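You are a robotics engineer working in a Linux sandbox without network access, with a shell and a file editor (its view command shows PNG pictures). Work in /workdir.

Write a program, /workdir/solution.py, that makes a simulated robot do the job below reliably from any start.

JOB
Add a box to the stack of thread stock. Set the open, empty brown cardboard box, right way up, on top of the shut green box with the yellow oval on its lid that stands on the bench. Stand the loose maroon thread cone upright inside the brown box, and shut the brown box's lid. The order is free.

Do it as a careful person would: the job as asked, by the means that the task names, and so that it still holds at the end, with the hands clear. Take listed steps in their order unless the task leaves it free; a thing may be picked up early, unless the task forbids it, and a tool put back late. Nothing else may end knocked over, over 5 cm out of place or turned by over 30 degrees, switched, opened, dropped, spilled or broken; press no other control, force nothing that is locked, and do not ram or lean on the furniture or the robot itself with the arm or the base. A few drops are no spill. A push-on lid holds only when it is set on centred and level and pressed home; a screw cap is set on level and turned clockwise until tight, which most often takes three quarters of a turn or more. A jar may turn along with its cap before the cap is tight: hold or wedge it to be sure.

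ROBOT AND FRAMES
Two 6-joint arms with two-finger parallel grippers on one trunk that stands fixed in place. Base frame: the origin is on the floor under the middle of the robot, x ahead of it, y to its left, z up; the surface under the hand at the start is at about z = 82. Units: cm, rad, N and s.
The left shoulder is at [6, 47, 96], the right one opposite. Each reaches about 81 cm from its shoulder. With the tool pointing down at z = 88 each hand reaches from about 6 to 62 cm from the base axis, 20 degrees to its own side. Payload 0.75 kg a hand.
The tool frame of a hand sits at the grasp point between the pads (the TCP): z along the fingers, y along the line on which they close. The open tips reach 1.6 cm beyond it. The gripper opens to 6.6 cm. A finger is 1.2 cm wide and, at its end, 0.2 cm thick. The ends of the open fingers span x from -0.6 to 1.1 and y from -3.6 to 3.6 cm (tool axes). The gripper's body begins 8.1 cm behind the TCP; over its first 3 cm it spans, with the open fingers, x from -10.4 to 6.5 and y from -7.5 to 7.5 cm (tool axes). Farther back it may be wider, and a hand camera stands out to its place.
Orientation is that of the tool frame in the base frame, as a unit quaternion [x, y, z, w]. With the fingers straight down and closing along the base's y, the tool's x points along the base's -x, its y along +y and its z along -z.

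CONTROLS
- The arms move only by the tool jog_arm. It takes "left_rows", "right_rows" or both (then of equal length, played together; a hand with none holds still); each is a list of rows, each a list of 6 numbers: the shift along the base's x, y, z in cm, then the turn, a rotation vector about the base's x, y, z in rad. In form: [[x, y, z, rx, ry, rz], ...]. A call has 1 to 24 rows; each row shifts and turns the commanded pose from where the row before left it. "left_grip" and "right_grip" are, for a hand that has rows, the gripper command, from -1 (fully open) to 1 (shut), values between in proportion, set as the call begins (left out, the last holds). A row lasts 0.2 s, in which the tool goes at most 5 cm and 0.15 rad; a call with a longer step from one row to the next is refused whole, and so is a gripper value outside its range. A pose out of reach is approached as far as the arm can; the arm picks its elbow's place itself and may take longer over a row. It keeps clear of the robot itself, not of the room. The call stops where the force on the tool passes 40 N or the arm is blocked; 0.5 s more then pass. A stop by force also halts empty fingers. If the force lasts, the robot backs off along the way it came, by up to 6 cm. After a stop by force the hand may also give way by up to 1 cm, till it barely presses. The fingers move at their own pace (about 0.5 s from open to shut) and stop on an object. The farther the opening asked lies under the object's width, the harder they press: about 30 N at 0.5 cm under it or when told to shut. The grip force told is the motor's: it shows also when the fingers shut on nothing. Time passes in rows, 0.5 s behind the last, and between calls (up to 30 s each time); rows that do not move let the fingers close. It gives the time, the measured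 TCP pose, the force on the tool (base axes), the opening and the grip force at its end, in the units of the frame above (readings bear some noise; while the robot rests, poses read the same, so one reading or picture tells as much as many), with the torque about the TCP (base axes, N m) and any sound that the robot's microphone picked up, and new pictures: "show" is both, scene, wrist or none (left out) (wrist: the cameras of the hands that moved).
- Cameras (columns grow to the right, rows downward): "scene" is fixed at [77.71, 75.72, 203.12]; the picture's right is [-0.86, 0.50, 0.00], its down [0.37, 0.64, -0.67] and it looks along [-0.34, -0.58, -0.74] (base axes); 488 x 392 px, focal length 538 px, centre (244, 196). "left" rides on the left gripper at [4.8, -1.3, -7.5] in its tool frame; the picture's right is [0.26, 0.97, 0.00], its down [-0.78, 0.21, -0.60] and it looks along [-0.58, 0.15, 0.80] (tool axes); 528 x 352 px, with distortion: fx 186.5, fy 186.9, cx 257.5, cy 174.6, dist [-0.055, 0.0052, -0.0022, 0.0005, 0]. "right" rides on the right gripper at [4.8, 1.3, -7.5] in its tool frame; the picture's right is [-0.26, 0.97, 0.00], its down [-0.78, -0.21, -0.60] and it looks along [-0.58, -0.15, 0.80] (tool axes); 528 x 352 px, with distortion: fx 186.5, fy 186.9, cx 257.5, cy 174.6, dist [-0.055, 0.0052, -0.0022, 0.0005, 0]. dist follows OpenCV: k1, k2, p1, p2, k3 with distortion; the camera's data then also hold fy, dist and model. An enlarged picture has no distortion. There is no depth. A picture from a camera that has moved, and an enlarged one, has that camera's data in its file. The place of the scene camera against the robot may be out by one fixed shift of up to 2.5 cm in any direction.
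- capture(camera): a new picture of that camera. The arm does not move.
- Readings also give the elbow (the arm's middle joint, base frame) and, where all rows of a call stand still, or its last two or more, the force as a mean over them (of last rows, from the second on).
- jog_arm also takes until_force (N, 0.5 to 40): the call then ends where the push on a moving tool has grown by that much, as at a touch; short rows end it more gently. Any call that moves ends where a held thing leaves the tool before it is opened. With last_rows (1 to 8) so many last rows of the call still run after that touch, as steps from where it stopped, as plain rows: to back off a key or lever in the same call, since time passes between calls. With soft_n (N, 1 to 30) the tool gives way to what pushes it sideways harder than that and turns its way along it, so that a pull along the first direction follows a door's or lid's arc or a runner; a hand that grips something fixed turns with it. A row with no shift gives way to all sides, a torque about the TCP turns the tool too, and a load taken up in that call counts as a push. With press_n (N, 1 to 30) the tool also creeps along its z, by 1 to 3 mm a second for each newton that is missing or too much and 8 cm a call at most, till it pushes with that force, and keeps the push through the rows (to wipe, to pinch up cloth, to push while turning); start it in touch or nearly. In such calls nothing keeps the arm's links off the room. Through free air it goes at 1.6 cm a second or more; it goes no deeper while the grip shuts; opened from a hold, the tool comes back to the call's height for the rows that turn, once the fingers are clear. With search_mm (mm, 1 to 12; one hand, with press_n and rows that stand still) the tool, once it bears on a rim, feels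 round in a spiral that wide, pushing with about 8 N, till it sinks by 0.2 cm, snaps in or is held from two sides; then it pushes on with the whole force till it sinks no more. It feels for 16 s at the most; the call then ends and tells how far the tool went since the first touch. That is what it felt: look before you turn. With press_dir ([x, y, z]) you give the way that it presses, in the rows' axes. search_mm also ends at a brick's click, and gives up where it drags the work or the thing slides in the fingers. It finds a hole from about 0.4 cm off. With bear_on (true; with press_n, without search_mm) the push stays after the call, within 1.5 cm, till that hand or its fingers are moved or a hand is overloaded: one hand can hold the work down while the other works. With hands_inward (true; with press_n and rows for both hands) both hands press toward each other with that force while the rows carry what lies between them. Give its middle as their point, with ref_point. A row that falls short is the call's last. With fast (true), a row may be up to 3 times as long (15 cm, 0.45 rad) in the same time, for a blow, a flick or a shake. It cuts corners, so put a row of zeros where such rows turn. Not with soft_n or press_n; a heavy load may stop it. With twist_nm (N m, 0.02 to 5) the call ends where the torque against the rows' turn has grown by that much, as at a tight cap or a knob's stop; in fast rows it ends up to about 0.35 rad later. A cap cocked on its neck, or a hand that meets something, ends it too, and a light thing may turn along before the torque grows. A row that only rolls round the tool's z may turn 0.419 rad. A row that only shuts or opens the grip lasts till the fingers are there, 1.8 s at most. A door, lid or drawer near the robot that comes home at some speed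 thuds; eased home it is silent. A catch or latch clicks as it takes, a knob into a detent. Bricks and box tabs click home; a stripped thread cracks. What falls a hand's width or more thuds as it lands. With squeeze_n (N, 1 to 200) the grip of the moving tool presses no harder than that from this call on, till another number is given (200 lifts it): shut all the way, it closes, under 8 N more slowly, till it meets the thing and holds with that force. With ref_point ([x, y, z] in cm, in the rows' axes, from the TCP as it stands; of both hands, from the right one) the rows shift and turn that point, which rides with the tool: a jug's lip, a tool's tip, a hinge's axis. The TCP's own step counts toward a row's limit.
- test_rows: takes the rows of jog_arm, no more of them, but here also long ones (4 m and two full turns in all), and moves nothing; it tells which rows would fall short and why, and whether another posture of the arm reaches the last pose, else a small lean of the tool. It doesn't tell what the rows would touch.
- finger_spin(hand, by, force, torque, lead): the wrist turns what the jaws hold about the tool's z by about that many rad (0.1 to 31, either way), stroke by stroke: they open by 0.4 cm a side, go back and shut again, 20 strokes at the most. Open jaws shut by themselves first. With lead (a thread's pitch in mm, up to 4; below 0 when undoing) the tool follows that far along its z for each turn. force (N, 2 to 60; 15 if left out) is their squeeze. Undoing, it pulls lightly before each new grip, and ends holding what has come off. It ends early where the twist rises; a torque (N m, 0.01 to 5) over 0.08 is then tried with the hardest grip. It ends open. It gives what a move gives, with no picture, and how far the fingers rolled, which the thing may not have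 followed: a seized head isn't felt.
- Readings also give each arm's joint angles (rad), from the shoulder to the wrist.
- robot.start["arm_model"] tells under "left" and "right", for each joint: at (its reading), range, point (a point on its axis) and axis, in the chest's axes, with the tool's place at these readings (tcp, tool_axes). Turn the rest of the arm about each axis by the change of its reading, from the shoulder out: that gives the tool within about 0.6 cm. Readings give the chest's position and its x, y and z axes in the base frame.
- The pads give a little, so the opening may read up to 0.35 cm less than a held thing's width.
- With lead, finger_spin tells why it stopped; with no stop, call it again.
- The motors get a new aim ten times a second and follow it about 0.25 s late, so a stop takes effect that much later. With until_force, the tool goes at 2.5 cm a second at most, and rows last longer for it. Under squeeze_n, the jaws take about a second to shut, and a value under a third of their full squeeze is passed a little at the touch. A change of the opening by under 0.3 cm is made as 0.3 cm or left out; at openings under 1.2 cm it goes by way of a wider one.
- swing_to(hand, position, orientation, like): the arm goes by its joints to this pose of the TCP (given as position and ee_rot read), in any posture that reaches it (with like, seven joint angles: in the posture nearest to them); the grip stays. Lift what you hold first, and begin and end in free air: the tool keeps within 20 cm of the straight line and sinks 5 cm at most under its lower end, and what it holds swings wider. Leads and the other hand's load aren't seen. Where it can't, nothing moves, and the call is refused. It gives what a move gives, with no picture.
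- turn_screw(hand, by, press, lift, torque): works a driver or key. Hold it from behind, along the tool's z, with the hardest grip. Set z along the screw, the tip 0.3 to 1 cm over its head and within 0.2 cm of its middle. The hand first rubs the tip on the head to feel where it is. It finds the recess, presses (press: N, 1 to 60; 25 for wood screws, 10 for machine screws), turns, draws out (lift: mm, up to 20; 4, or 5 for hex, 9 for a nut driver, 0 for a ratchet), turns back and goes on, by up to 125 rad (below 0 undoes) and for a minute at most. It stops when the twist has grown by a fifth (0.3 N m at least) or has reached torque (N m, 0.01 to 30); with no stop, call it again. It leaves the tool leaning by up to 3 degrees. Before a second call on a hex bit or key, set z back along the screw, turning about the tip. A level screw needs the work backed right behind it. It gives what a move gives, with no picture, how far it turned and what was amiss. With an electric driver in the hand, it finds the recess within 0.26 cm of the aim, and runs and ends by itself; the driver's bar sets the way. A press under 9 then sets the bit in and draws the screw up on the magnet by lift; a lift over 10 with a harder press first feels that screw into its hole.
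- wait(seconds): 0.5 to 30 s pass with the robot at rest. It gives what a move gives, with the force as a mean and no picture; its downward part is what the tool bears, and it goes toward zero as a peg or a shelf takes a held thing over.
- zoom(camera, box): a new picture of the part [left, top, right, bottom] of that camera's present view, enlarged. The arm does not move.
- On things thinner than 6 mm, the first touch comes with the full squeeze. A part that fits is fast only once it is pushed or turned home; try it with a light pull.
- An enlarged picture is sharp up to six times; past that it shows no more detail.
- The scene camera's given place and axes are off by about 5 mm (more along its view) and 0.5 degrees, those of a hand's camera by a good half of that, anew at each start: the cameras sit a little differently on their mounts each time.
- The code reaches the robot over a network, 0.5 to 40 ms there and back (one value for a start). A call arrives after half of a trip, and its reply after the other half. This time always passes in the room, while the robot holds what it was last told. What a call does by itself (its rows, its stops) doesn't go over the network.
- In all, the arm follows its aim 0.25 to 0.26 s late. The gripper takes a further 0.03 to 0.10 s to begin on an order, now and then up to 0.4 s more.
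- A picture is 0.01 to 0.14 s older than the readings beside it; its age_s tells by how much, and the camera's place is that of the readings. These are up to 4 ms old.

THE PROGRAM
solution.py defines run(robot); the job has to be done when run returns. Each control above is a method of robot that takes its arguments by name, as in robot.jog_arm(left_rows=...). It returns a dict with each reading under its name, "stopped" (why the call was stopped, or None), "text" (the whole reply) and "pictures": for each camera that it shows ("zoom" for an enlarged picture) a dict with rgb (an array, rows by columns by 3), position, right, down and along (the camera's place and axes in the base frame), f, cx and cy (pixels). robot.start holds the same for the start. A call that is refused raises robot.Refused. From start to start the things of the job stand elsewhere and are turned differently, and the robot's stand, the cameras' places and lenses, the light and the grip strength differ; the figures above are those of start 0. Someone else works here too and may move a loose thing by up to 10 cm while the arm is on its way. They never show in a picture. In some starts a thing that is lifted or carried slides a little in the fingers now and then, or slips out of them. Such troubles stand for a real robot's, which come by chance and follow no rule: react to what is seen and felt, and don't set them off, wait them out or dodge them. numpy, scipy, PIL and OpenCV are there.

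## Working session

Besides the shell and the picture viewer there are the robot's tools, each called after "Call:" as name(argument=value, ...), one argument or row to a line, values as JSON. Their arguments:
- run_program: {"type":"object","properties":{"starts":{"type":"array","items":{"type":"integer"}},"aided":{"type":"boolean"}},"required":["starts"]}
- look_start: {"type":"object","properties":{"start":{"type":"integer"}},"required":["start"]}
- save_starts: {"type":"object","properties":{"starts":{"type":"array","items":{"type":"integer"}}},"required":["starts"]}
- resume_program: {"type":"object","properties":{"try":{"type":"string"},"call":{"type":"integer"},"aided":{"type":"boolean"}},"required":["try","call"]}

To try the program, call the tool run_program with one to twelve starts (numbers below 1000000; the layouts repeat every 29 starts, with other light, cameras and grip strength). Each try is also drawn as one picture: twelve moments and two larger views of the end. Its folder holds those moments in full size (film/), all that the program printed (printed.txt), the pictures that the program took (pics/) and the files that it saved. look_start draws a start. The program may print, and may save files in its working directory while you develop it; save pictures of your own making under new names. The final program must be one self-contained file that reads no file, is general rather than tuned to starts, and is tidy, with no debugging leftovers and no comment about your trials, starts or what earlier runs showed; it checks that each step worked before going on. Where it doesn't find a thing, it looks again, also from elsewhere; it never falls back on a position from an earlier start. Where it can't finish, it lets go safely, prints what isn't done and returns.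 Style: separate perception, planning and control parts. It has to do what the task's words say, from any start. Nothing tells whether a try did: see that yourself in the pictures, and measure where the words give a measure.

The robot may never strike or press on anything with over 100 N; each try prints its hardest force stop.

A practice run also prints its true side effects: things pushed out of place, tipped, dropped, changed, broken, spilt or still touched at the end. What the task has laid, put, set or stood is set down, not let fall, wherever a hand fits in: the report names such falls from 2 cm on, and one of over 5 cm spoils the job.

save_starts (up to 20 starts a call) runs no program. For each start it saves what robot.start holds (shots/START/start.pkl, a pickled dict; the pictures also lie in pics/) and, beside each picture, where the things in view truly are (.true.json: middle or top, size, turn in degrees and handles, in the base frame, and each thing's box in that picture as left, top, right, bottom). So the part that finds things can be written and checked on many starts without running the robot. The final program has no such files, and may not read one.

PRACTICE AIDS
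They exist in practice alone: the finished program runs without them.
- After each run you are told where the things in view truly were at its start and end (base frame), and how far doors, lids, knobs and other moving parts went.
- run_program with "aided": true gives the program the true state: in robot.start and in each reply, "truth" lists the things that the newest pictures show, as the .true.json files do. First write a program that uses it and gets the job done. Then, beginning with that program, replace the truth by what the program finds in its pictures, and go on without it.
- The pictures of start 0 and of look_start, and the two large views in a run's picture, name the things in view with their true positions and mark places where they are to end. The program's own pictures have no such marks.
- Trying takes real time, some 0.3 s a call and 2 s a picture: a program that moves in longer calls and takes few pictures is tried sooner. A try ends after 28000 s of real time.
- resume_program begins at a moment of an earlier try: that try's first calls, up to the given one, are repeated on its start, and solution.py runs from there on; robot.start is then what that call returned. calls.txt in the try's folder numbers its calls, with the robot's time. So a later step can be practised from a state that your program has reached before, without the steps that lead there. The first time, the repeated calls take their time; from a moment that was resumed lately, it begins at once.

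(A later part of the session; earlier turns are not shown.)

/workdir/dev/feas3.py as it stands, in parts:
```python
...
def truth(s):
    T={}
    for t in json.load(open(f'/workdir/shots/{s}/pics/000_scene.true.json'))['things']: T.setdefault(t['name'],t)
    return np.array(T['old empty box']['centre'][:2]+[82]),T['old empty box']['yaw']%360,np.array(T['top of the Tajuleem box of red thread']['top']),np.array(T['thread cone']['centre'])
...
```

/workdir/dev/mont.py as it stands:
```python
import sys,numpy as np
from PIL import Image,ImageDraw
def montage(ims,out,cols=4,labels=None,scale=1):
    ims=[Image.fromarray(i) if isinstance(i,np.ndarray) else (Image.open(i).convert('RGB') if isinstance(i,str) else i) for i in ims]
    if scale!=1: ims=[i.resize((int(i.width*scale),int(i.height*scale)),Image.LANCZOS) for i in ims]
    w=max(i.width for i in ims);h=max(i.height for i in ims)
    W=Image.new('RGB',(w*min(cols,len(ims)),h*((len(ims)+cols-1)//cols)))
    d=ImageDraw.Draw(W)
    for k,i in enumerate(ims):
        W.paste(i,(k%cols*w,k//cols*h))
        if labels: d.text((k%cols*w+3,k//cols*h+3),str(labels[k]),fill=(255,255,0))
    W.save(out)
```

View /workdir/pics/z.png

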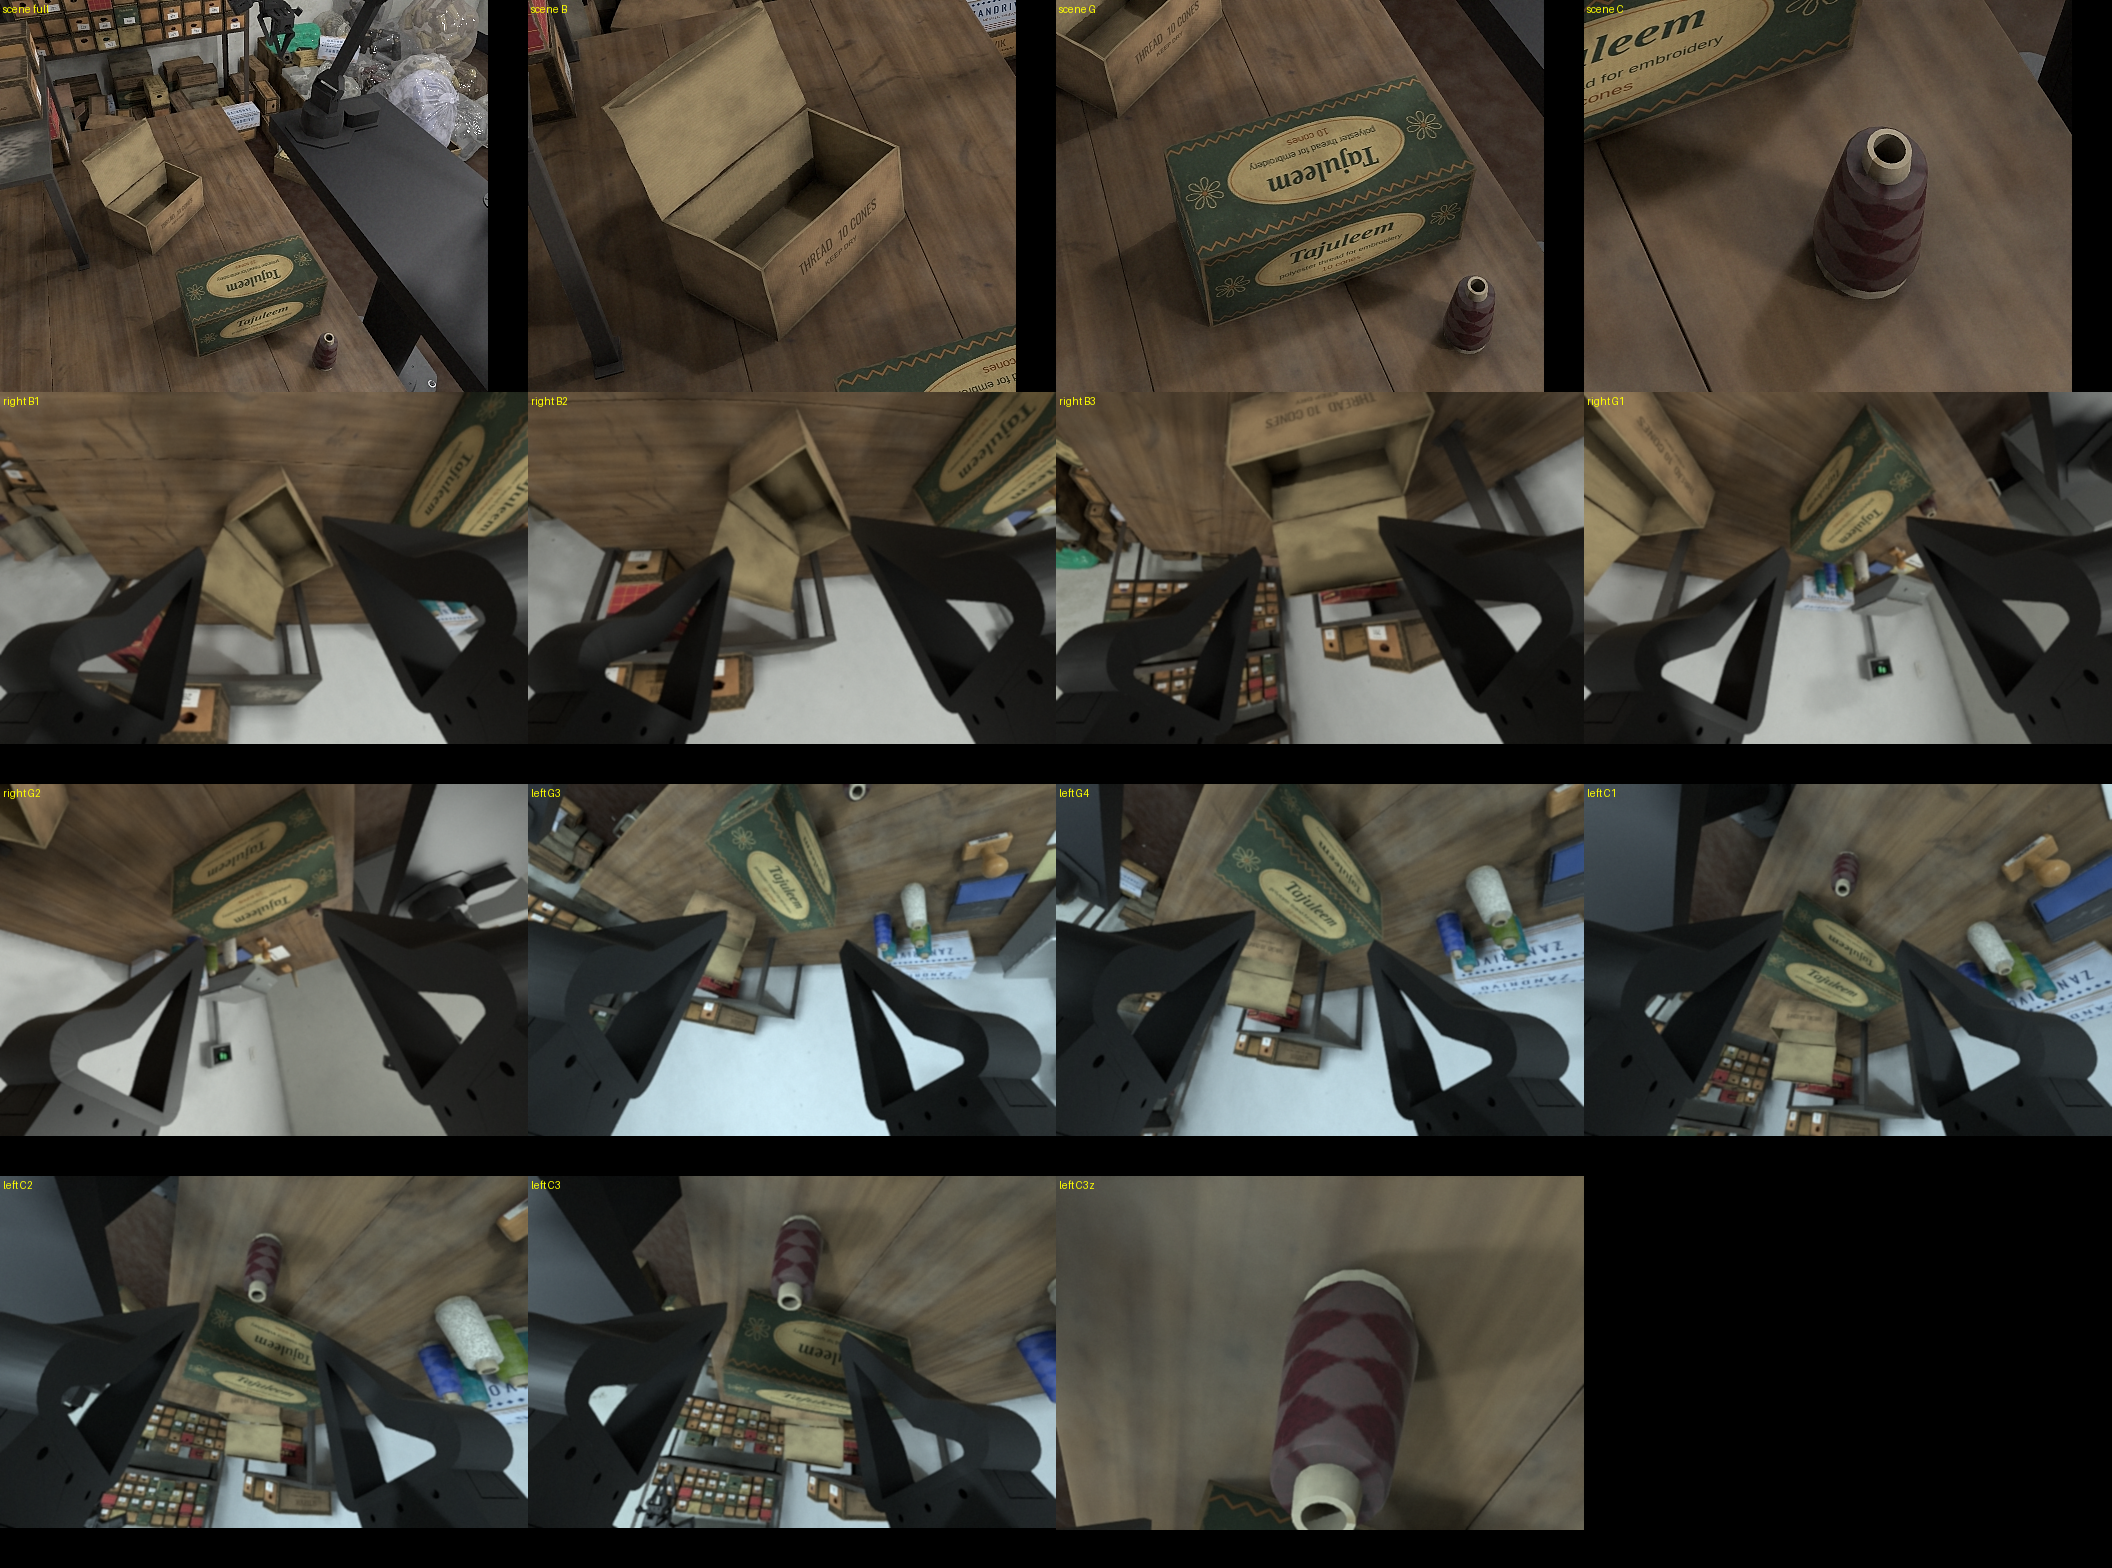

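```bash
cd /workdir; python - <<'E'
import sys;sys.path.insert(0,'dev')
from mont import *
import pickle
ims=[];lb=[]
for s in (4,7,12,13,16,19,22,23,32,2):
    L=pickle.load(open(f'runs/009_start{s}/log.pkl','rb'))
    for l in L:
        if l['tag'] in('full','B','B2'): ims.append(l['pic']['rgb']);lb.append(f"{s} {l['tag']}")
montage(ims,'pics/z.png',cols=6,labels=lb,scale=.64)
L=pickle.load(open('runs/008_start14/log.pkl','rb'))
print([(l['cam'],l['tag']) for l in L])
montage([l['pic']['rgb'] for l in L],'pics/z2.png',cols=5,labels=[l['cam']+' '+l['tag'] for l in L],scale=.7)
E
```

```text
[('right', 'pre0'), ('right', 'pre'), ('right', 'after'), ('left', 'cgrip'), ('left', 'near'), ('left', 'above'), ('scene', 'above'), ('left', 'in4'), ('left', 'down'), ('scene', 'down'), ('left', 'up4'), ('left', 'up11'), ('left', 'behind'), ('scene', 'lid55'), ('scene', 'lid0'), ('left', 'shut'), ('left', 'end'), ('scene', 'end')]
```

View /workdir/pics/z.png

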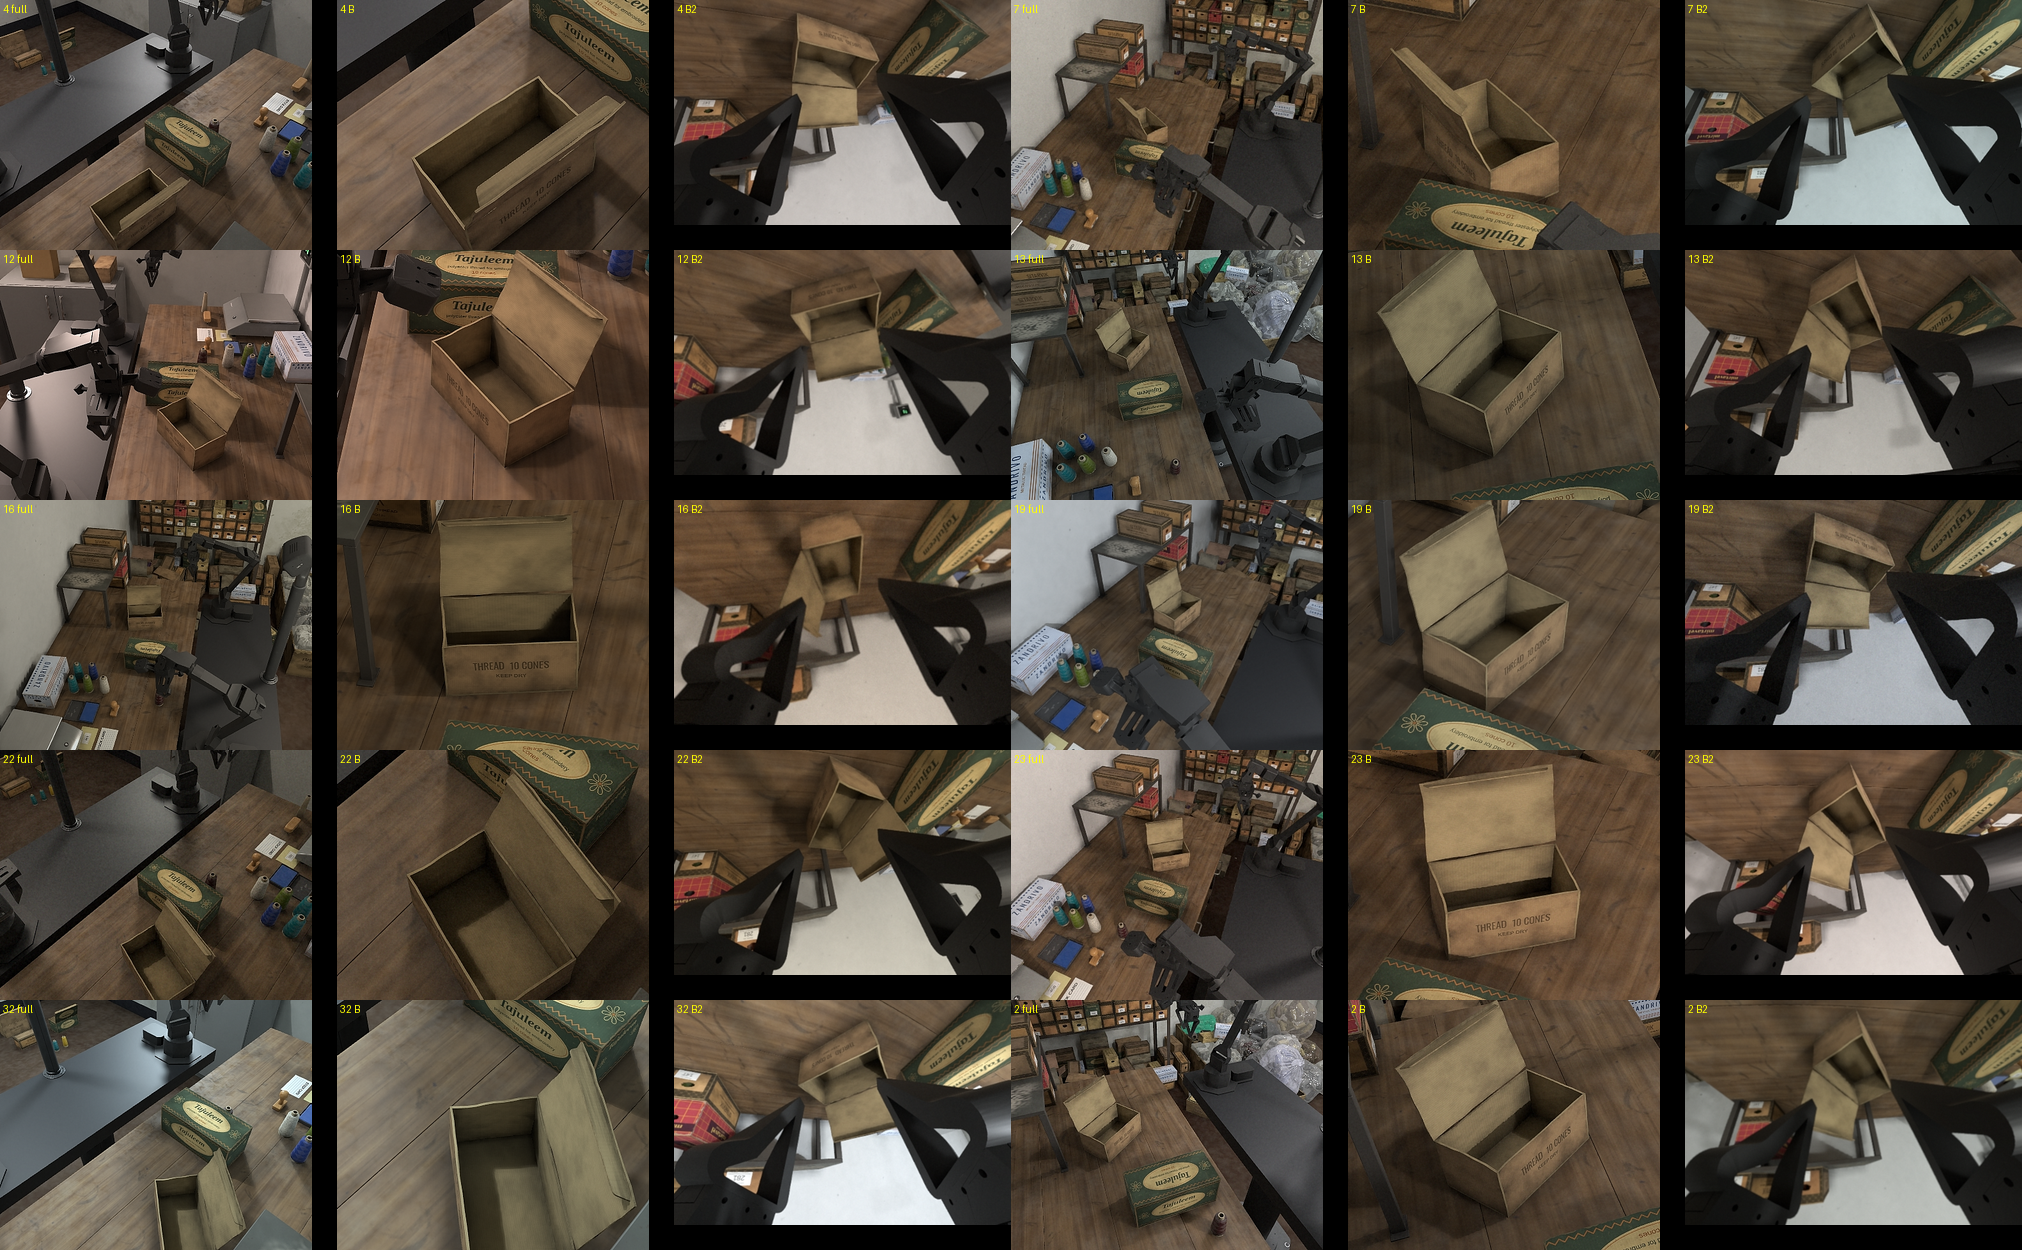

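View /workdir/pics/z2.png

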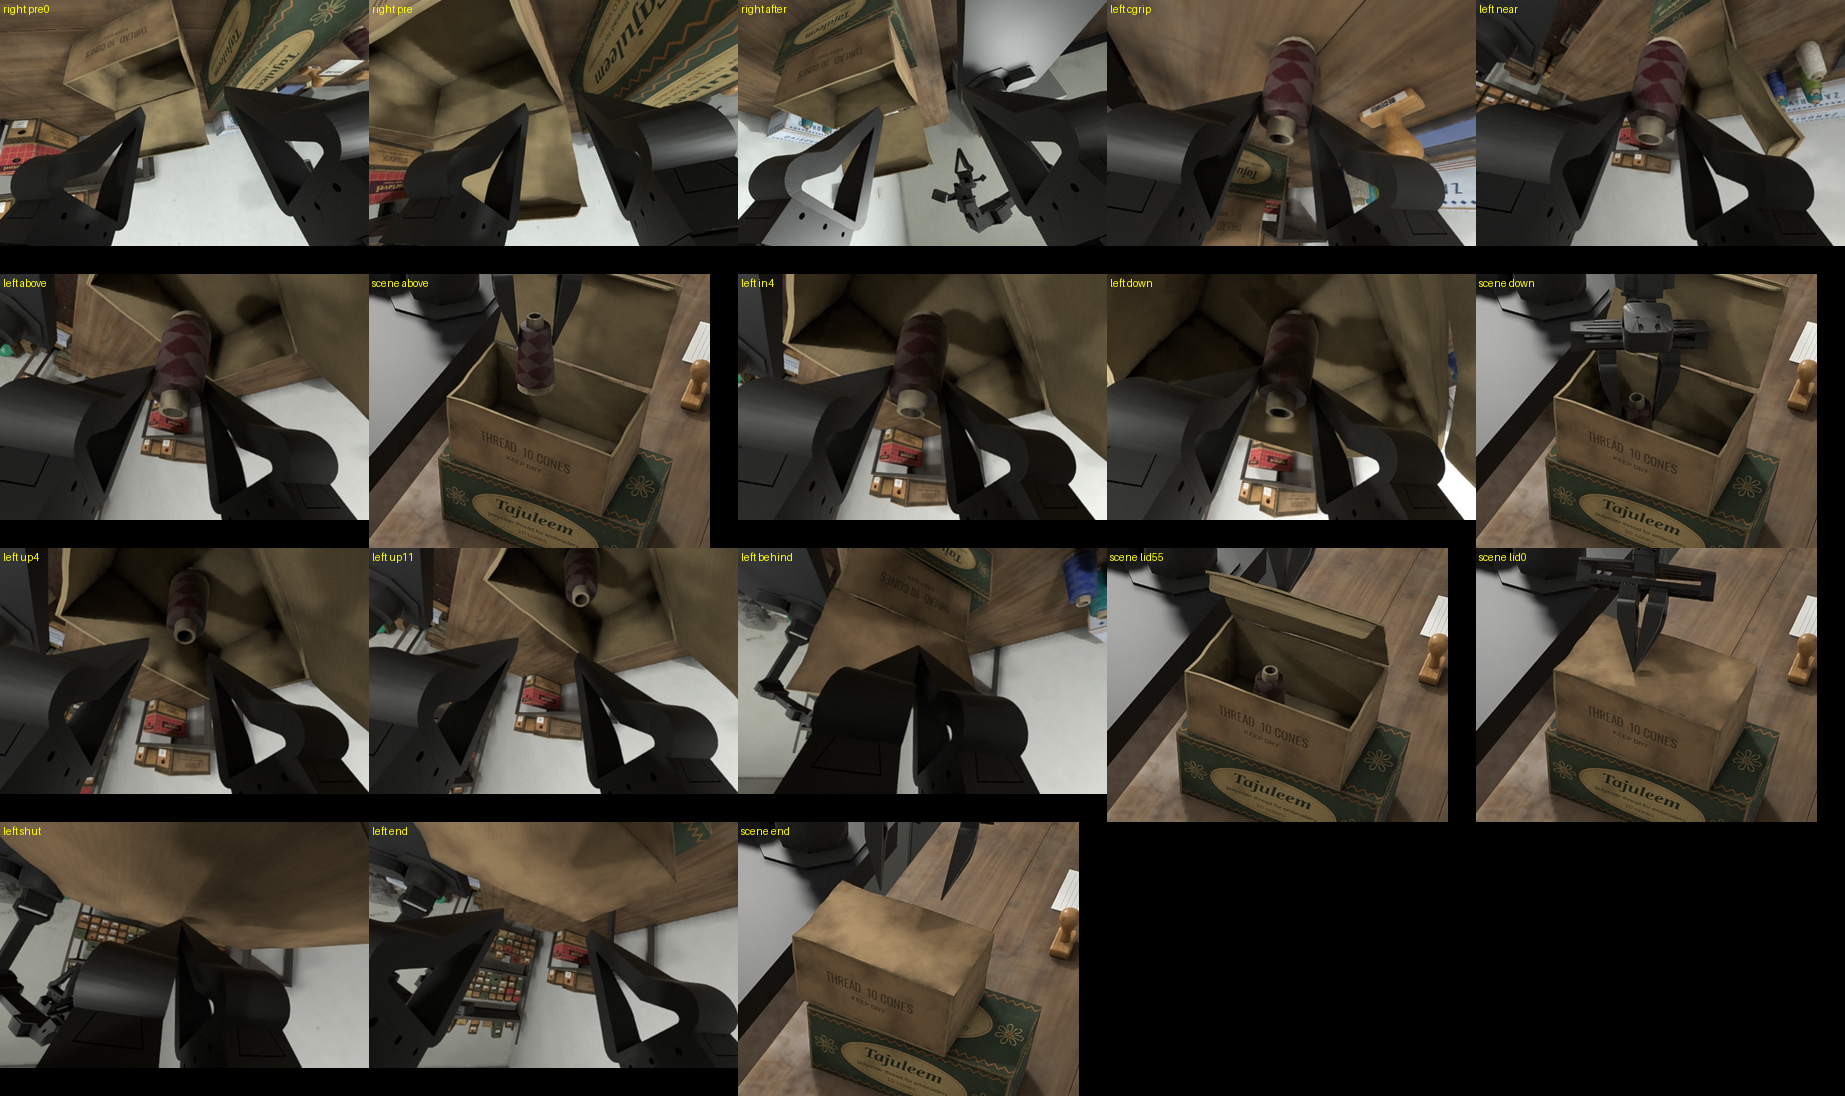

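```bash
cd /workdir/dev; python - <<'E'
from feas3 import *
import pickle
for s in range(29):
    B,y,G,c=truth(s)
    st=pickle.load(open(f'/workdir/shots/{s}/start.pkl','rb'))
    print(s,'G',G[:2],'B-G',(B-G)[:2].round(1),y,'C-G',(c-G)[:2].round(1),'cam',np.round(st['pictures']['scene']['position']),np.round(st['left_position']),np.round(st['right_position']))
import pprint;pprint.pprint(st['arm_model']['right'],width=200)
print([k for k in st])
E
```

```text
0 G [45.  5.] B-G [  3.6 -34.2] 114.0 C-G [-7.2 18.2] cam [ 78.  76. 203.] [ 30.  47. 117.] [ 28. -31. 117.]
1 G [50. 10.] B-G [  5.4 -27.3] 142.0 C-G [ 0.9 30.8] cam [ 88.  38. 171.] [ 28.   6. 114.] [ 29. -20. 114.]
2 G [50.  5.] B-G [ 11.5 -32.1] 127.0 C-G [-8.7 15.1] cam [ 67.  51. 160.] [ 29.   6. 114.] [ 27. -22. 114.]
3 G [45. 15.] B-G [ 15.  -28.1] 230.0 C-G [ 1.7 10.8] cam [ 39.  64. 151.] [ 28.   8. 114.] [ 25. -66. 113.]
4 G [45.  5.] B-G [  5.  -27.9] 173.0 C-G [ 2.  13.6] cam [ 83. -47. 160.] [ 40.  47. 113.] [ 30. -19. 114.]
5 G [45. 10.] B-G [  5.8 -26.5] 134.0 C-G [ 6.8 13. ] cam [ 88.  22. 163.] [ 29.   5. 113.] [ 26. -13. 114.]
6 G [45.  5.] B-G [ 16.6 -23.1] 155.0 C-G [10.7 10.6] cam [ 61.  61. 147.] [ 28.   6. 114.] [ 29. -20. 117.]
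7 G [50.  0.] B-G [ 10.  -23.8] 233.0 C-G [-10.1  10.8] cam [  8. 103. 195.] [ 29.   6. 113.] [ 29. -21. 114.]
8 G [45.  0.] B-G [  6.  -26.9] 125.0 C-G [-9.9 27.8] cam [ 72.  58. 172.] [ 30.  47. 116.] [ 30. -29. 116.]
9 G [45.  5.] B-G [  1.8 -23.6] 151.0 C-G [-9.8 18.4] cam [ 45.  79. 155.] [ 30.  47. 116.] [ 31. -18. 114.]
10 G [40.  0.] B-G [ 11.8 -26.5] 130.0 C-G [-3.  17.2] cam [ 11.  59. 172.] [ 30.  47. 117.] [ 31. -28. 117.]
11 G [45. 10.] B-G [  4.  -30.5] 139.0 C-G [-13.7  14.2] cam [ 88.  60. 155.] [ 30.  47. 116.] [ 29. -20. 114.]
12 G [40.  5.] B-G [  2.9 -22.7] 217.0 C-G [ 8.2 21.3] cam [ 40. -95. 167.] [ 40.  47. 113.] [ 28. -22. 114.]
13 G [45. 10.] B-G [  5.3 -33. ] 138.0 C-G [-3.9 30.5] cam [ 51.  64. 171.] [ 30.  47. 116.] [ 30. -18. 116.]
14 G [45.  5.] B-G [  3.8 -22.5] 203.0 C-G [-1.9 31.3] cam [ 64. -55. 156.] [ 28.   6. 114.] [ 30. -19. 114.]
15 G [50.  5.] B-G [  4.9 -27.8] 244.0 C-G [-6.9 11.1] cam [ 80. -43. 168.] [ 30.  47. 116.] [ 31. -28. 114.]
16 G [40.  0.] B-G [ 10.1 -31.2] 104.0 C-G [-8.6 24.3] cam [ 12. 122. 222.] [ 40.  47. 113.] [ 29. -30. 114.]
17 G [45.  5.] B-G [ 16.5 -23.4] 188.0 C-G [-9.6 11.9] cam [ 58.  44. 166.] [ 28.   8. 114.] [ 29. -20. 114.]
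18 G [40.  5.] B-G [ 15.4 -25.6] 221.0 C-G [ 9.8 16.1] cam [ 66. -59. 157.] [ 40.  47. 113.] [ 28. -22. 114.]
19 G [40.  0.] B-G [ 12.9 -27. ] 169.0 C-G [-12.8  15.7] cam [ 11.  62. 168.] [ 40.  47. 113.] [ 33. -35. 114.]
20 G [40.  0.] B-G [ 15.5 -26.5] 174.0 C-G [-0.8 30.7] cam [-15. -71. 188.] [ 30.  47. 116.] [ 32. -27. 114.]
21 G [50.  5.] B-G [  3.7 -34.9] 125.0 C-G [ 3.8 31.5] cam [-23. -36. 204.] [ 30.  47. 116.] [ 29. -20. 114.]
22 G [40.  0.] B-G [ 11.2 -23.2] 255.0 C-G [ 4.5 13.2] cam [ 70. -46. 167.] [ 40.  47. 113.] [ 28. -22. 114.]
23 G [50.  0.] B-G [  5.9 -29.6] 127.0 C-G [ 6.4 20.2] cam [ 20.  60. 171.] [ 40.  47. 113.] [ 31. -28. 114.]
24 G [50. 10.] B-G [ 12.7 -32.1] 253.0 C-G [-8.7 24.1] cam [-17. 103. 218.] [ 40.  47. 113.] [ 30. -19. 114.]
25 G [40.  5.] B-G [ 11.6 -32.7] 161.0 C-G [-1.  29.3] cam [ 71.  61. 168.] [ 40.  47. 113.] [ 29. -20. 114.]
26 G [50.  0.] B-G [  6.8 -23.1] 231.0 C-G [-14.1  17.3] cam [ 66. -57. 163.] [ 30.  47. 116.] [ 28. -22. 114.]
27 G [45.  5.] B-G [ 14.4 -27.3] 188.0 C-G [ 8.  15.7] cam [ 53.  59. 151.] [ 28.   7. 114.] [ 29. -20. 114.]
28 G [45.  5.] B-G [  4.8 -22.8] 151.0 C-G [-12.9  10.2] cam [ 78.  43. 149.] [ 28.   6. 114.] [ 28. -22. 117.]
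{'at': [0.85329, -0.02391, 0.0, 1.22732, 0.0, 1.94831, 0.85416],
 'axis': [[0.0, 0.0, 1.0], [-0.7535, 0.6575, 0.0], [0.0, 0.0, 0.0], [-0.7535, 0.6575, 0.0], [0.6136, 0.7032, 0.3592], [-0.7535, 0.6575, 0.0], [-0.0066, -0.0076, -1.0]],
 'point': [[6.0, -47.0, -4.8], [6.0, -47.0, 0.0], [6.0, -47.0, 0.0], [9.44, -43.06, 30.13], [21.71, -28.99, 37.32], [27.85, -21.96, 40.91], [27.78, -22.04, 30.44]],
 'range': [[-3.05433, 3.05433], [-1.81514, 1.22173], [0.0, 0.0], [0.03491, 3.10669], [-3.05433, 3.05433], [-1.8326, 2.19911], [-3.05433, 3.05433]],
 'slides': [False, False, False, False, False, False, False],
 'tcp': [27.72, -22.11, 20.94],
 'tool_axes': [[-1.0, 0.0016, 0.0058], [0.0015, 1.0, -0.0076], [-0.0058, -0.0076, -1.0]]}
['stopped', 'text', 'clock', 'left_position', 'left_ee_rot', 'left_force', 'left_moment', 'left_width', 'left_gripper_force', 'left_joint angles', 'left_elbow', 'right_position', 'right_ee_rot', 'right_force', 'right_moment', 'right_width', 'right_gripper_force', 'right_joint angles', 'right_elbow', 'chest position', 'chest axes', 'pictures', 'arm_model']
```

```bash
mkdir -p /workdir/src; cd /workdir; cat > src/a_head.py <<'E'
"""Stack the open brown box on the green box, stand the maroon cone in it and shut its lid.

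Parts: geometry, perception, planning, control, and the job that ties them together.
Lengths are in cm, angles in degrees unless a name says otherwise.
"""
import itertools
from collections import namedtuple

import cv2
import numpy as np
from scipy.ndimage import maximum_filter
from scipy.spatial.transform import Rotation

# ======================================================================================
# Geometry
# ======================================================================================

UP = np.array([0.0, 0.0, 1.0])
BENCH_Z = 82.0

# The frame of a thing lies in the middle of its underside. The brown box has its x toward
# the front, away from the hinge; both boxes are long in y.
BROWN = np.array([6.0, 10.0, 9.7])      # half width, half length, height
GREEN = np.array([6.25, 13.0, 11.8])
WALL = 0.4
HINGE = np.array([-6.0, 0.0, 9.8])
LID_LENGTH = 12.0
LID_OPEN = 110.0
CONE_HEIGHT = 8.7


def about(axis, degrees):
    return Rotation.from_euler(axis, degrees, degrees=True).as_matrix()


def from_rotvec(vector):
    return Rotation.from_rotvec(vector).as_matrix()


def to_rotvec(matrix):
    return Rotation.from_matrix(matrix).as_rotvec()


def norm(vectors):
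    return np.linalg.norm(vectors, axis=-1)


def unit(vectors):
    return vectors / np.maximum(norm(vectors), 1e-9)[..., None]


def wrap(degrees, period=360.0):
    return (degrees + period / 2) % period - period / 2


def heading(vector):
    return float(np.degrees(np.arctan2(vector[1], vector[0])))


def turn_between(a, b):
    """The smallest rotation that takes direction a to direction b."""
    axis = np.cross(a, b)
    return from_rotvec(unit(axis) * np.arctan2(norm(axis), a @ b))


class Pose:
    """A place p and a rotation R."""

    def __init__(self, p, R=np.eye(3)):
        self.p, self.R = np.array(p, float), R

    def __call__(self, points):
        return np.asarray(points, float) @ self.R.T + self.p

    def __matmul__(self, other):
        return Pose(self(other.p), self.R @ other.R)

    def inverse(self):
        return Pose(-self.R.T @ self.p, self.R.T)

    def shifted(self, shift):
        return Pose(self.p + shift, self.R)

    def raised(self, height):
        return self.shifted(height * UP)

    def turned(self, R, pivot):
        return Pose(pivot + R @ (self.p - pivot), R @ self.R)

    def levelled(self, z=None):
        return standing(self.p[0], self.p[1], self.p[2] if z is None else z, self.yaw)

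    @property
    def yaw(self):
        return heading(turn_between(self.R[:, 2], UP) @ self.R[:, 0])

    @property
    def tilt(self):
        return float(np.degrees(np.arccos(np.clip(self.R[2, 2], -1, 1))))


def standing(x, y, z, yaw=0.0):
    return Pose([x, y, z], about('z', yaw))


def lid_frame(angle):
    """The lid in the brown box's frame, with x from the hinge to the free edge."""
    return Pose(HINGE, about('y', -angle))

E
cat > src/b_perception.py <<'E'

# ======================================================================================
# Perception
# ======================================================================================

Fit = namedtuple('Fit', 'pose score seen')


def sample(image, uv):
    """Bilinear samples of an image at pixel places of any shape."""
    flat = uv.reshape(-1, 2).astype(np.float32)
    count = len(flat)
    flat = np.resize(flat, (-(-count // 1024), 1024, 2))
    values = cv2.remap(image, flat, None, cv2.INTER_LINEAR, borderMode=cv2.BORDER_CONSTANT)
    return values.reshape((-1,) + image.shape[2:])[:count].reshape(uv.shape[:-1] + image.shape[2:])


class View:
    """A picture, its camera, and the part of it that the robot does not hide."""

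    def __init__(self, picture):
        self.rgb = np.asarray(picture['rgb'])
        self.origin = np.array(picture['position'], float)
        self.axes = unit(np.array([picture[key] for key in ('right', 'down', 'along')], float))
        self.focal = np.array([picture['f'], picture.get('fy', picture['f'])], float)
        self.centre = np.array([picture['cx'], picture['cy']], float) - 0.5
        self.dist = picture.get('dist')
        self.size = np.array(self.rgb.shape[1::-1])
        self.free = np.zeros(self.rgb.shape[:2], np.float32)
        self.free[2:-2, 2:-2] = 1
        log = np.log(cv2.GaussianBlur(self.rgb.astype(np.float32), (0, 0), 0.7) + 12)
        self.light = log.mean(2)
        self.red = log[..., 0] - log[..., 1]
        self.yellow = log[..., 1] - log[..., 2]
        self.fields = {}

    def project(self, points):
        local = (points - self.origin) @ self.axes.T
        depth = np.maximum(local[..., 2], 0.35 * norm(local) + 1e-6)
        x, y = local[..., 0] / depth, local[..., 1] / depth
        if self.dist is not None:
            k1, k2, p1, p2, k3 = self.dist
            r2 = x * x + y * y
            gain = 1 + r2 * (k1 + r2 * (k2 + r2 * k3))
            x, y = (x * gain + 2 * p1 * x * y + p2 * (r2 + 2 * x * x),
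                    y * gain + p1 * (r2 + 2 * y * y) + 2 * p2 * x * y)
        return np.stack([x, y], -1) * self.focal + self.centre

    def scale(self, point):
        """Pixels per cm at a point."""
        return self.focal[0] / max(norm(point - self.origin), 1.0)

    def hide(self, points, margin=4):
        """Leave out the part of the picture that the hull of these points covers."""
        hull = cv2.convexHull(np.round(self.project(points)).astype(np.int32))
        cv2.fillConvexPoly(self.free, hull, 0)
        cv2.polylines(self.free, [hull], True, 0, 2 * margin + 1)

    def edges(self, blur):
        """Edge direction (as a doubled angle) times a saturating strength, for each pixel."""
        blur = round(2 * max(blur, 0.5)) / 2
        if blur not in self.fields:
            if 'sharp' not in self.fields:
                image = np.dstack([self.light, 3 * self.red, 2 * self.yellow])
                gx, gy = (cv2.Scharr(cv2.GaussianBlur(image, (0, 0), 0.6), -1, dx, 1 - dx) / 32
                          for dx in (1, 0))
                tensor = cv2.GaussianBlur(np.dstack([(gx * gx - gy * gy).sum(2), 2 * (gx * gy).sum(2),
                                                     (gx * gx + gy * gy).sum(2)]), (0, 0), 0.8)
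                floor = 5 * np.median(tensor[..., 2][self.free > 0]) + 1e-5
                self.fields['sharp'] = tensor[..., :2] / (tensor[..., 2:] + floor)
            field = self.fields['sharp'] * self.free[..., None]
            self.fields[blur] = cv2.GaussianBlur(field, (0, 0), blur) if blur > 0.5 else field
        return self.fields[blur]


class Shape:
    """Edges of a thing as short strokes, and the flat panels that can hide them."""

    def __init__(self):
        self.points, self.tangents, self.panels = np.zeros((0, 3)), np.zeros((0, 3)), []

    def add_curve(self, points):
        self.points = np.vstack([self.points, (points[1:] + points[:-1]) / 2])
        self.tangents = np.vstack([self.tangents, unit(np.diff(points, axis=0))])

    def add_lines(self, corners):
        for a, b in zip(corners[:-1], corners[1:]):
            self.add_curve(np.linspace(a, b, int(np.ceil(norm(np.subtract(b, a)))) + 1))

    def add_panel(self, corner, side_a, side_b):
        sides = np.array([side_a, side_b, unit(np.cross(side_a, side_b))], float)
        self.panels.append((np.array(corner, float), np.linalg.inv(sides)))

    def add_walls(self, half_x, half_y, height):
        ring = np.array([[1, 1, 0], [-1, 1, 0], [-1, -1, 0], [1, -1, 0], [1, 1, 0]]) * [half_x, half_y, 0]
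        self.add_lines(ring)
        self.add_lines(ring + height * UP)
        for a, b in zip(ring[:-1], ring[1:]):
            self.add_lines([a, a + height * UP])
            self.add_panel(a, b - a, height * UP)

    def visible(self, points, eye):
        """Which of these points are seen from the eye; both are in the thing's frame."""
        clear = np.ones(len(points), bool)
        for corner, to_panel in self.panels:
            a, b = (points - corner) @ to_panel, (eye - corner) @ to_panel
            crossing = (a[:, 2] * b[2] < 0) & (np.abs(a[:, 2]) > 0.05)
            hit = a + (b - a) * (a[:, 2] / (a[:, 2] - b[2] + 1e-12))[:, None]
            clear &= ~(crossing & (np.abs(hit[:, :2] - 0.5) < 0.5).all(1))
        return clear

    def strokes(self, eye):
        keep = self.visible(self.points, eye)
        return self.points[keep], self.tangents[keep]


def brown_shape(lid):
    shape = Shape()
    x, y, z = BROWN - [WALL / 4, WALL / 4, 0]
    shape.add_walls(x, y, z)
    corners = lid_frame(lid)([[0, -y, 0], [LID_LENGTH, -y, 0], [LID_LENGTH, y, 0], [0, y, 0]])
    if lid > 3:
        shape.add_lines(corners)
    shape.add_panel(corners[0], corners[1] - corners[0], corners[3] - corners[0])
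    return shape


def green_shape():
    shape = Shape()
    x, y, z = GREEN
    shape.add_walls(x, y, z)
    shape.add_panel([-x, -y, z], [2 * x, 0, 0], [0, 2 * y, 0])
    return shape


def stroke_pixels(view, points, tangents):
    """Where strokes lie in the picture, and their normals there."""
    uv = view.project(points)
    along = unit(view.project(points + 0.1 * tangents) - uv)
    return uv, along[..., ::-1] * [-1, 1]


def edge_response(field, uv, normals):
    value = sample(field, uv)
    nx, ny = normals[..., 0], normals[..., 1]
    return value[..., 0] * (nx * nx - ny * ny) + value[..., 1] * 2 * nx * ny


def grid_search(view, shape, centre, radius, yaws, count):
    """The most promising upright poses at the height of centre, within radius of it."""
    step = max(radius / 24, 0.6)
    ticks = np.arange(-radius, radius + step / 2, step)
    places = centre + np.stack(np.meshgrid(ticks, ticks, [0.0], indexing='ij'), -1)
    field = view.edges(0.6 * step * view.scale(centre))
    scores = []
    for yaw in yaws:
        R = about('z', yaw)
        points, tangents = shape.strokes((view.origin - centre) @ R)
        uv, normals = stroke_pixels(view, places + points[::2] @ R.T, tangents[::2] @ R.T)
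        scores.append(edge_response(field, uv, normals).sum(-1) / np.sqrt(uv.shape[-2]))
    scores = np.array(scores)
    peaks = np.argwhere(scores == maximum_filter(scores, 3, mode='nearest'))
    peaks = peaks[np.argsort(-scores[tuple(peaks.T)])[:count]]
    return [Pose(places[i, j, 0], about('z', yaws[k])) for k, i, j in peaks]


def refine(view, shape, pose, anchor, spread, reach=1.5):
    """Pull a pose onto the picture's edges. It stays near the anchor pose as far as
    spread (three cm, three degrees) says; reach is how far off the edges may be at first."""
    field = view.edges(0)
    stiffness = np.r_[spread[:3], np.radians(spread[3:])] ** -2.0
    scale = view.scale(pose.p)
    noise = 1.0 + 0.5 * scale
    for width in np.geomspace(max(reach * scale, 2.0), max(0.2 * scale, 1.2), 14):
        points, tangents = shape.strokes(pose.inverse()(view.origin))
        points = pose(points)
        uv, normals = stroke_pixels(view, points, tangents @ pose.R.T)
        offsets = np.linspace(-2.5, 2.5, 31) * width
        profile = edge_response(field, uv[:, None] + offsets[:, None] * normals[:, None], normals[:, None])
        weight = np.maximum(profile, 0) ** 3 * np.exp(-0.5 * (offsets / width) ** 2)
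        pull = (weight * offsets).sum(1) / (weight.sum(1) + 1e-9)
        trust = weight.max(1) / (weight.max(1) + 0.1) / (noise ** 2 + 0.1 * width ** 2)
        moves = [np.broadcast_to(axis, points.shape) for axis in np.eye(3)]
        moves += [np.cross(axis, points - pose.p) for axis in np.eye(3)]
        slope = np.stack([((view.project(points + 0.01 * move) - uv) * normals).sum(1) / 0.01
                          for move in moves], 1)
        away = np.r_[pose.p - anchor.p, to_rotvec(pose.R @ anchor.R.T)]
        step = np.linalg.solve(slope.T * trust @ slope + np.diag(stiffness),
                               slope.T @ (trust * pull) - stiffness * away)
        pose = Pose(pose.p + step[:3], from_rotvec(step[3:]) @ pose.R)
    return judge(view, shape, pose)


def judge(view, shape, pose):
    """How well the edges in view bear a pose out, and how many cm of edge are in view."""
    points, tangents = shape.strokes(pose.inverse()(view.origin))
    uv, normals = stroke_pixels(view, pose(points), tangents @ pose.R.T)
    free = sample(view.free, uv) > 0.9
    offsets = np.linspace(-1, 1, 5) * max(0.25 * view.scale(pose.p), 1.0)
    profile = edge_response(view.edges(0), uv[:, None] + offsets[:, None] * normals[:, None],
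                            normals[:, None])
    return Fit(pose, float(profile.max(1)[free].sum() / (free.sum() + 10)), int(free.sum()))

E
cat > dev/pv.py <<'E'
import sys,pickle,time,json,glob
sys.path.insert(0,'/workdir/dev')
from mont import montage
for f in sorted(glob.glob('/workdir/src/*.py')): exec(compile(open(f).read(),f,'exec'))
np.set_printoptions(precision=2,suppress=True,linewidth=200)
STARTS=(2,4,7,12,13,16,19,22,23,32)
def load(s,run='009'): return pickle.load(open(glob.glob(f'/workdir/runs/{run}_start{s}/log.pkl')[0],'rb'))
def parse(T):
    o={}
    for t in T:
        if t['name']=='old empty box': o['B']=standing(*t['centre'][:2],t['centre'][2]-4.85,t['yaw'])
        if t['name'].startswith('top of the Taj'): o['G']=standing(*t['top'][:2],82,t['yaw'])
        if t['name']=='thread cone' and t['size'][2]<9: o['C']=standing(*t['centre'][:2],t['centre'][2]-4.35,0)
    return o
def draw(view,shape,pose,im=None,col=(0,255,255)):
    if im is None:
        im=np.clip(view.rgb*1.3,0,255).astype(np.uint8); im[view.free==0]=im[view.free==0]//2+np.array([0,0,60],np.uint8)
    P,T=shape.strokes(pose.inverse()(view.origin))
    for a,b in zip(view.project(pose(P-.25*T)),view.project(pose(P+.25*T))):
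        if np.abs(a).max()<3000: cv2.line(im,tuple((a*16).astype(int)),tuple((b*16).astype(int)),col,1,cv2.LINE_AA,4)
    return im
E
cat > dev/t1.py <<'E'
from pv import *
ims=[];lb=[]
for s in STARTS:
    L={l['tag']:l for l in load(s)}; T=parse(L['full']['truth'])
    for tag,key,shape in(('full','B',brown_shape(110)),('B','B',brown_shape(110)),('G','G',green_shape())):
        v=View(L[tag]['pic']); t0=time.time()
        c,r=(np.array([52,-25,82.]),26) if tag=='full' else (T[key].p,6)
        cand=grid_search(v,shape,c,r,np.arange(0,360 if key=='B' else 180,6),12); t1=time.time()
        F=[refine(v,shape,p,p,[5,5,2,.7,.7,10]) for p in cand]
        k=int(np.argmax([f.score for f in F])); f=F[k]
        other=[g.score for g in F if norm(g.pose.p-f.pose.p)>2 or abs(wrap(g.pose.yaw-f.pose.yaw))>8]
        print(s,tag,k,'%.2f'%f.score,f.seen,'2nd %.2f'%max(other+[0]),f.pose.p-T[key].p,'%.1f %.1f'%(wrap(f.pose.yaw-T[key].yaw,360 if key=='B' else 180),f.pose.tilt),'t %.2f %.2f'%(t1-t0,time.time()-t1))
        if tag!='full': ims.append(draw(v,shape,f.pose));lb.append(s)
montage(ims[:12],'/workdir/pics/z.png',labels=lb)
E
cd dev; python t1.py
```

```text
2 full 0 0.52 200 2nd 0.39 [-1.45  0.94  1.54] -0.6 0.1 t 1.99 0.14
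2 B 0 0.69 199 2nd 0.52 [-1.47  1.12  1.69] -0.4 0.1 t 0.34 0.14
2 G 7 0.75 153 2nd 0.45 [-1.65  0.36  0.69] 0.3 0.2 t 0.15 0.14
4 full 0 0.63 175 2nd 0.51 [1.19 1.12 0.09] -0.8 0.2 t 2.17 0.15
4 B 4 0.67 176 2nd 0.52 [1.29 1.06 0.25] -0.5 0.2 t 0.38 0.15
4 G 0 0.79 153 2nd 0.51 [1.41 1.43 0.17] -0.7 0.3 t 0.16 0.14
7 full 1 0.36 173 2nd 0.31 [2.14 1.01 0.21] 0.3 0.2 t 1.94 0.15
7 B 0 0.52 173 2nd 0.33 [2.01 1.35 0.41] 0.7 0.2 t 0.36 0.15
7 G 2 0.41 153 2nd 0.26 [ 1.99  0.78 -0.12] 1.3 0.2 t 0.17 0.14
12 full 0 0.65 201 2nd 0.46 [0.98 0.63 1.06] 0.4 0.2 t 2.17 0.14
12 B 0 0.77 201 2nd 0.58 [0.96 0.55 1.14] 0.3 0.2 t 0.36 0.15
12 G 0 0.42 128 2nd 0.34 [0.86 1.48 0.52] 0.2 0.1 t 0.16 0.13
13 full 0 0.50 200 2nd 0.34 [ 1.48 -1.71  1.85] -0.3 0.1 t 2.01 0.14
13 B 0 0.75 194 2nd 0.54 [ 1.42 -1.2   2.22] -0.1 0.1 t 0.36 0.15
13 G 3 0.79 128 2nd 0.51 [ 1.34 -2.04  1.19] 0.1 0.1 t 0.16 0.14
16 full 0 0.62 190 2nd 0.53 [-2.49  0.46  1.37] 0.0 0.1 t 2.08 0.16
16 B 5 0.82 190 2nd 0.71 [-2.68  0.84  1.57] 0.4 0.3 t 0.38 0.15
16 G 0 0.53 153 2nd 0.39 [-2.58  0.14  0.89] 0.2 0.1 t 0.16 0.14
19 full 0 0.64 198 2nd 0.43 [0.62 1.23 1.77] -0.9 0.2 t 2.13 0.15
19 B 2 0.78 197 2nd 0.55 [0.6  1.16 1.65] -0.8 0.1 t 0.38 0.15
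19 G 4 0.64 153 2nd 0.34 [0.96 0.65 0.74] -0.3 0.2 t 0.19 0.16
22 full 4 0.51 181 2nd 0.34 [-0.63  0.33 -1.35] -1.5 0.4 t 2.39 0.15
22 B 1 0.58 182 2nd 0.46 [-0.56 -0.14 -0.89] -0.7 0.1 t 0.40 0.16
22 G 8 0.63 153 2nd 0.33 [-0.6  -0.1  -0.64] -0.2 0.2 t 0.16 0.14
23 full 0 0.62 201 2nd 0.49 [-0.82  2.33  1.06] -0.8 0.4 t 2.09 0.15
23 B 5 0.76 201 2nd 0.57 [-0.93  2.7   1.33] -0.2 0.7 t 0.39 0.15
23 G 2 0.65 153 2nd 0.43 [-0.65  1.55  0.39] 0.4 0.1 t 0.17 0.14
32 full 0 0.74 157 2nd 0.46 [1.15 1.71 0.06] 0.6 0.4 t 2.33 0.16
32 B 0 0.79 158 2nd 0.59 [1.17 1.64 0.12] 0.6 0.6 t 0.43 0.17
32 G 3 0.76 153 2nd 0.57 [1.03 1.68 0.3 ] -0.1 0.3 t 0.17 0.15
```

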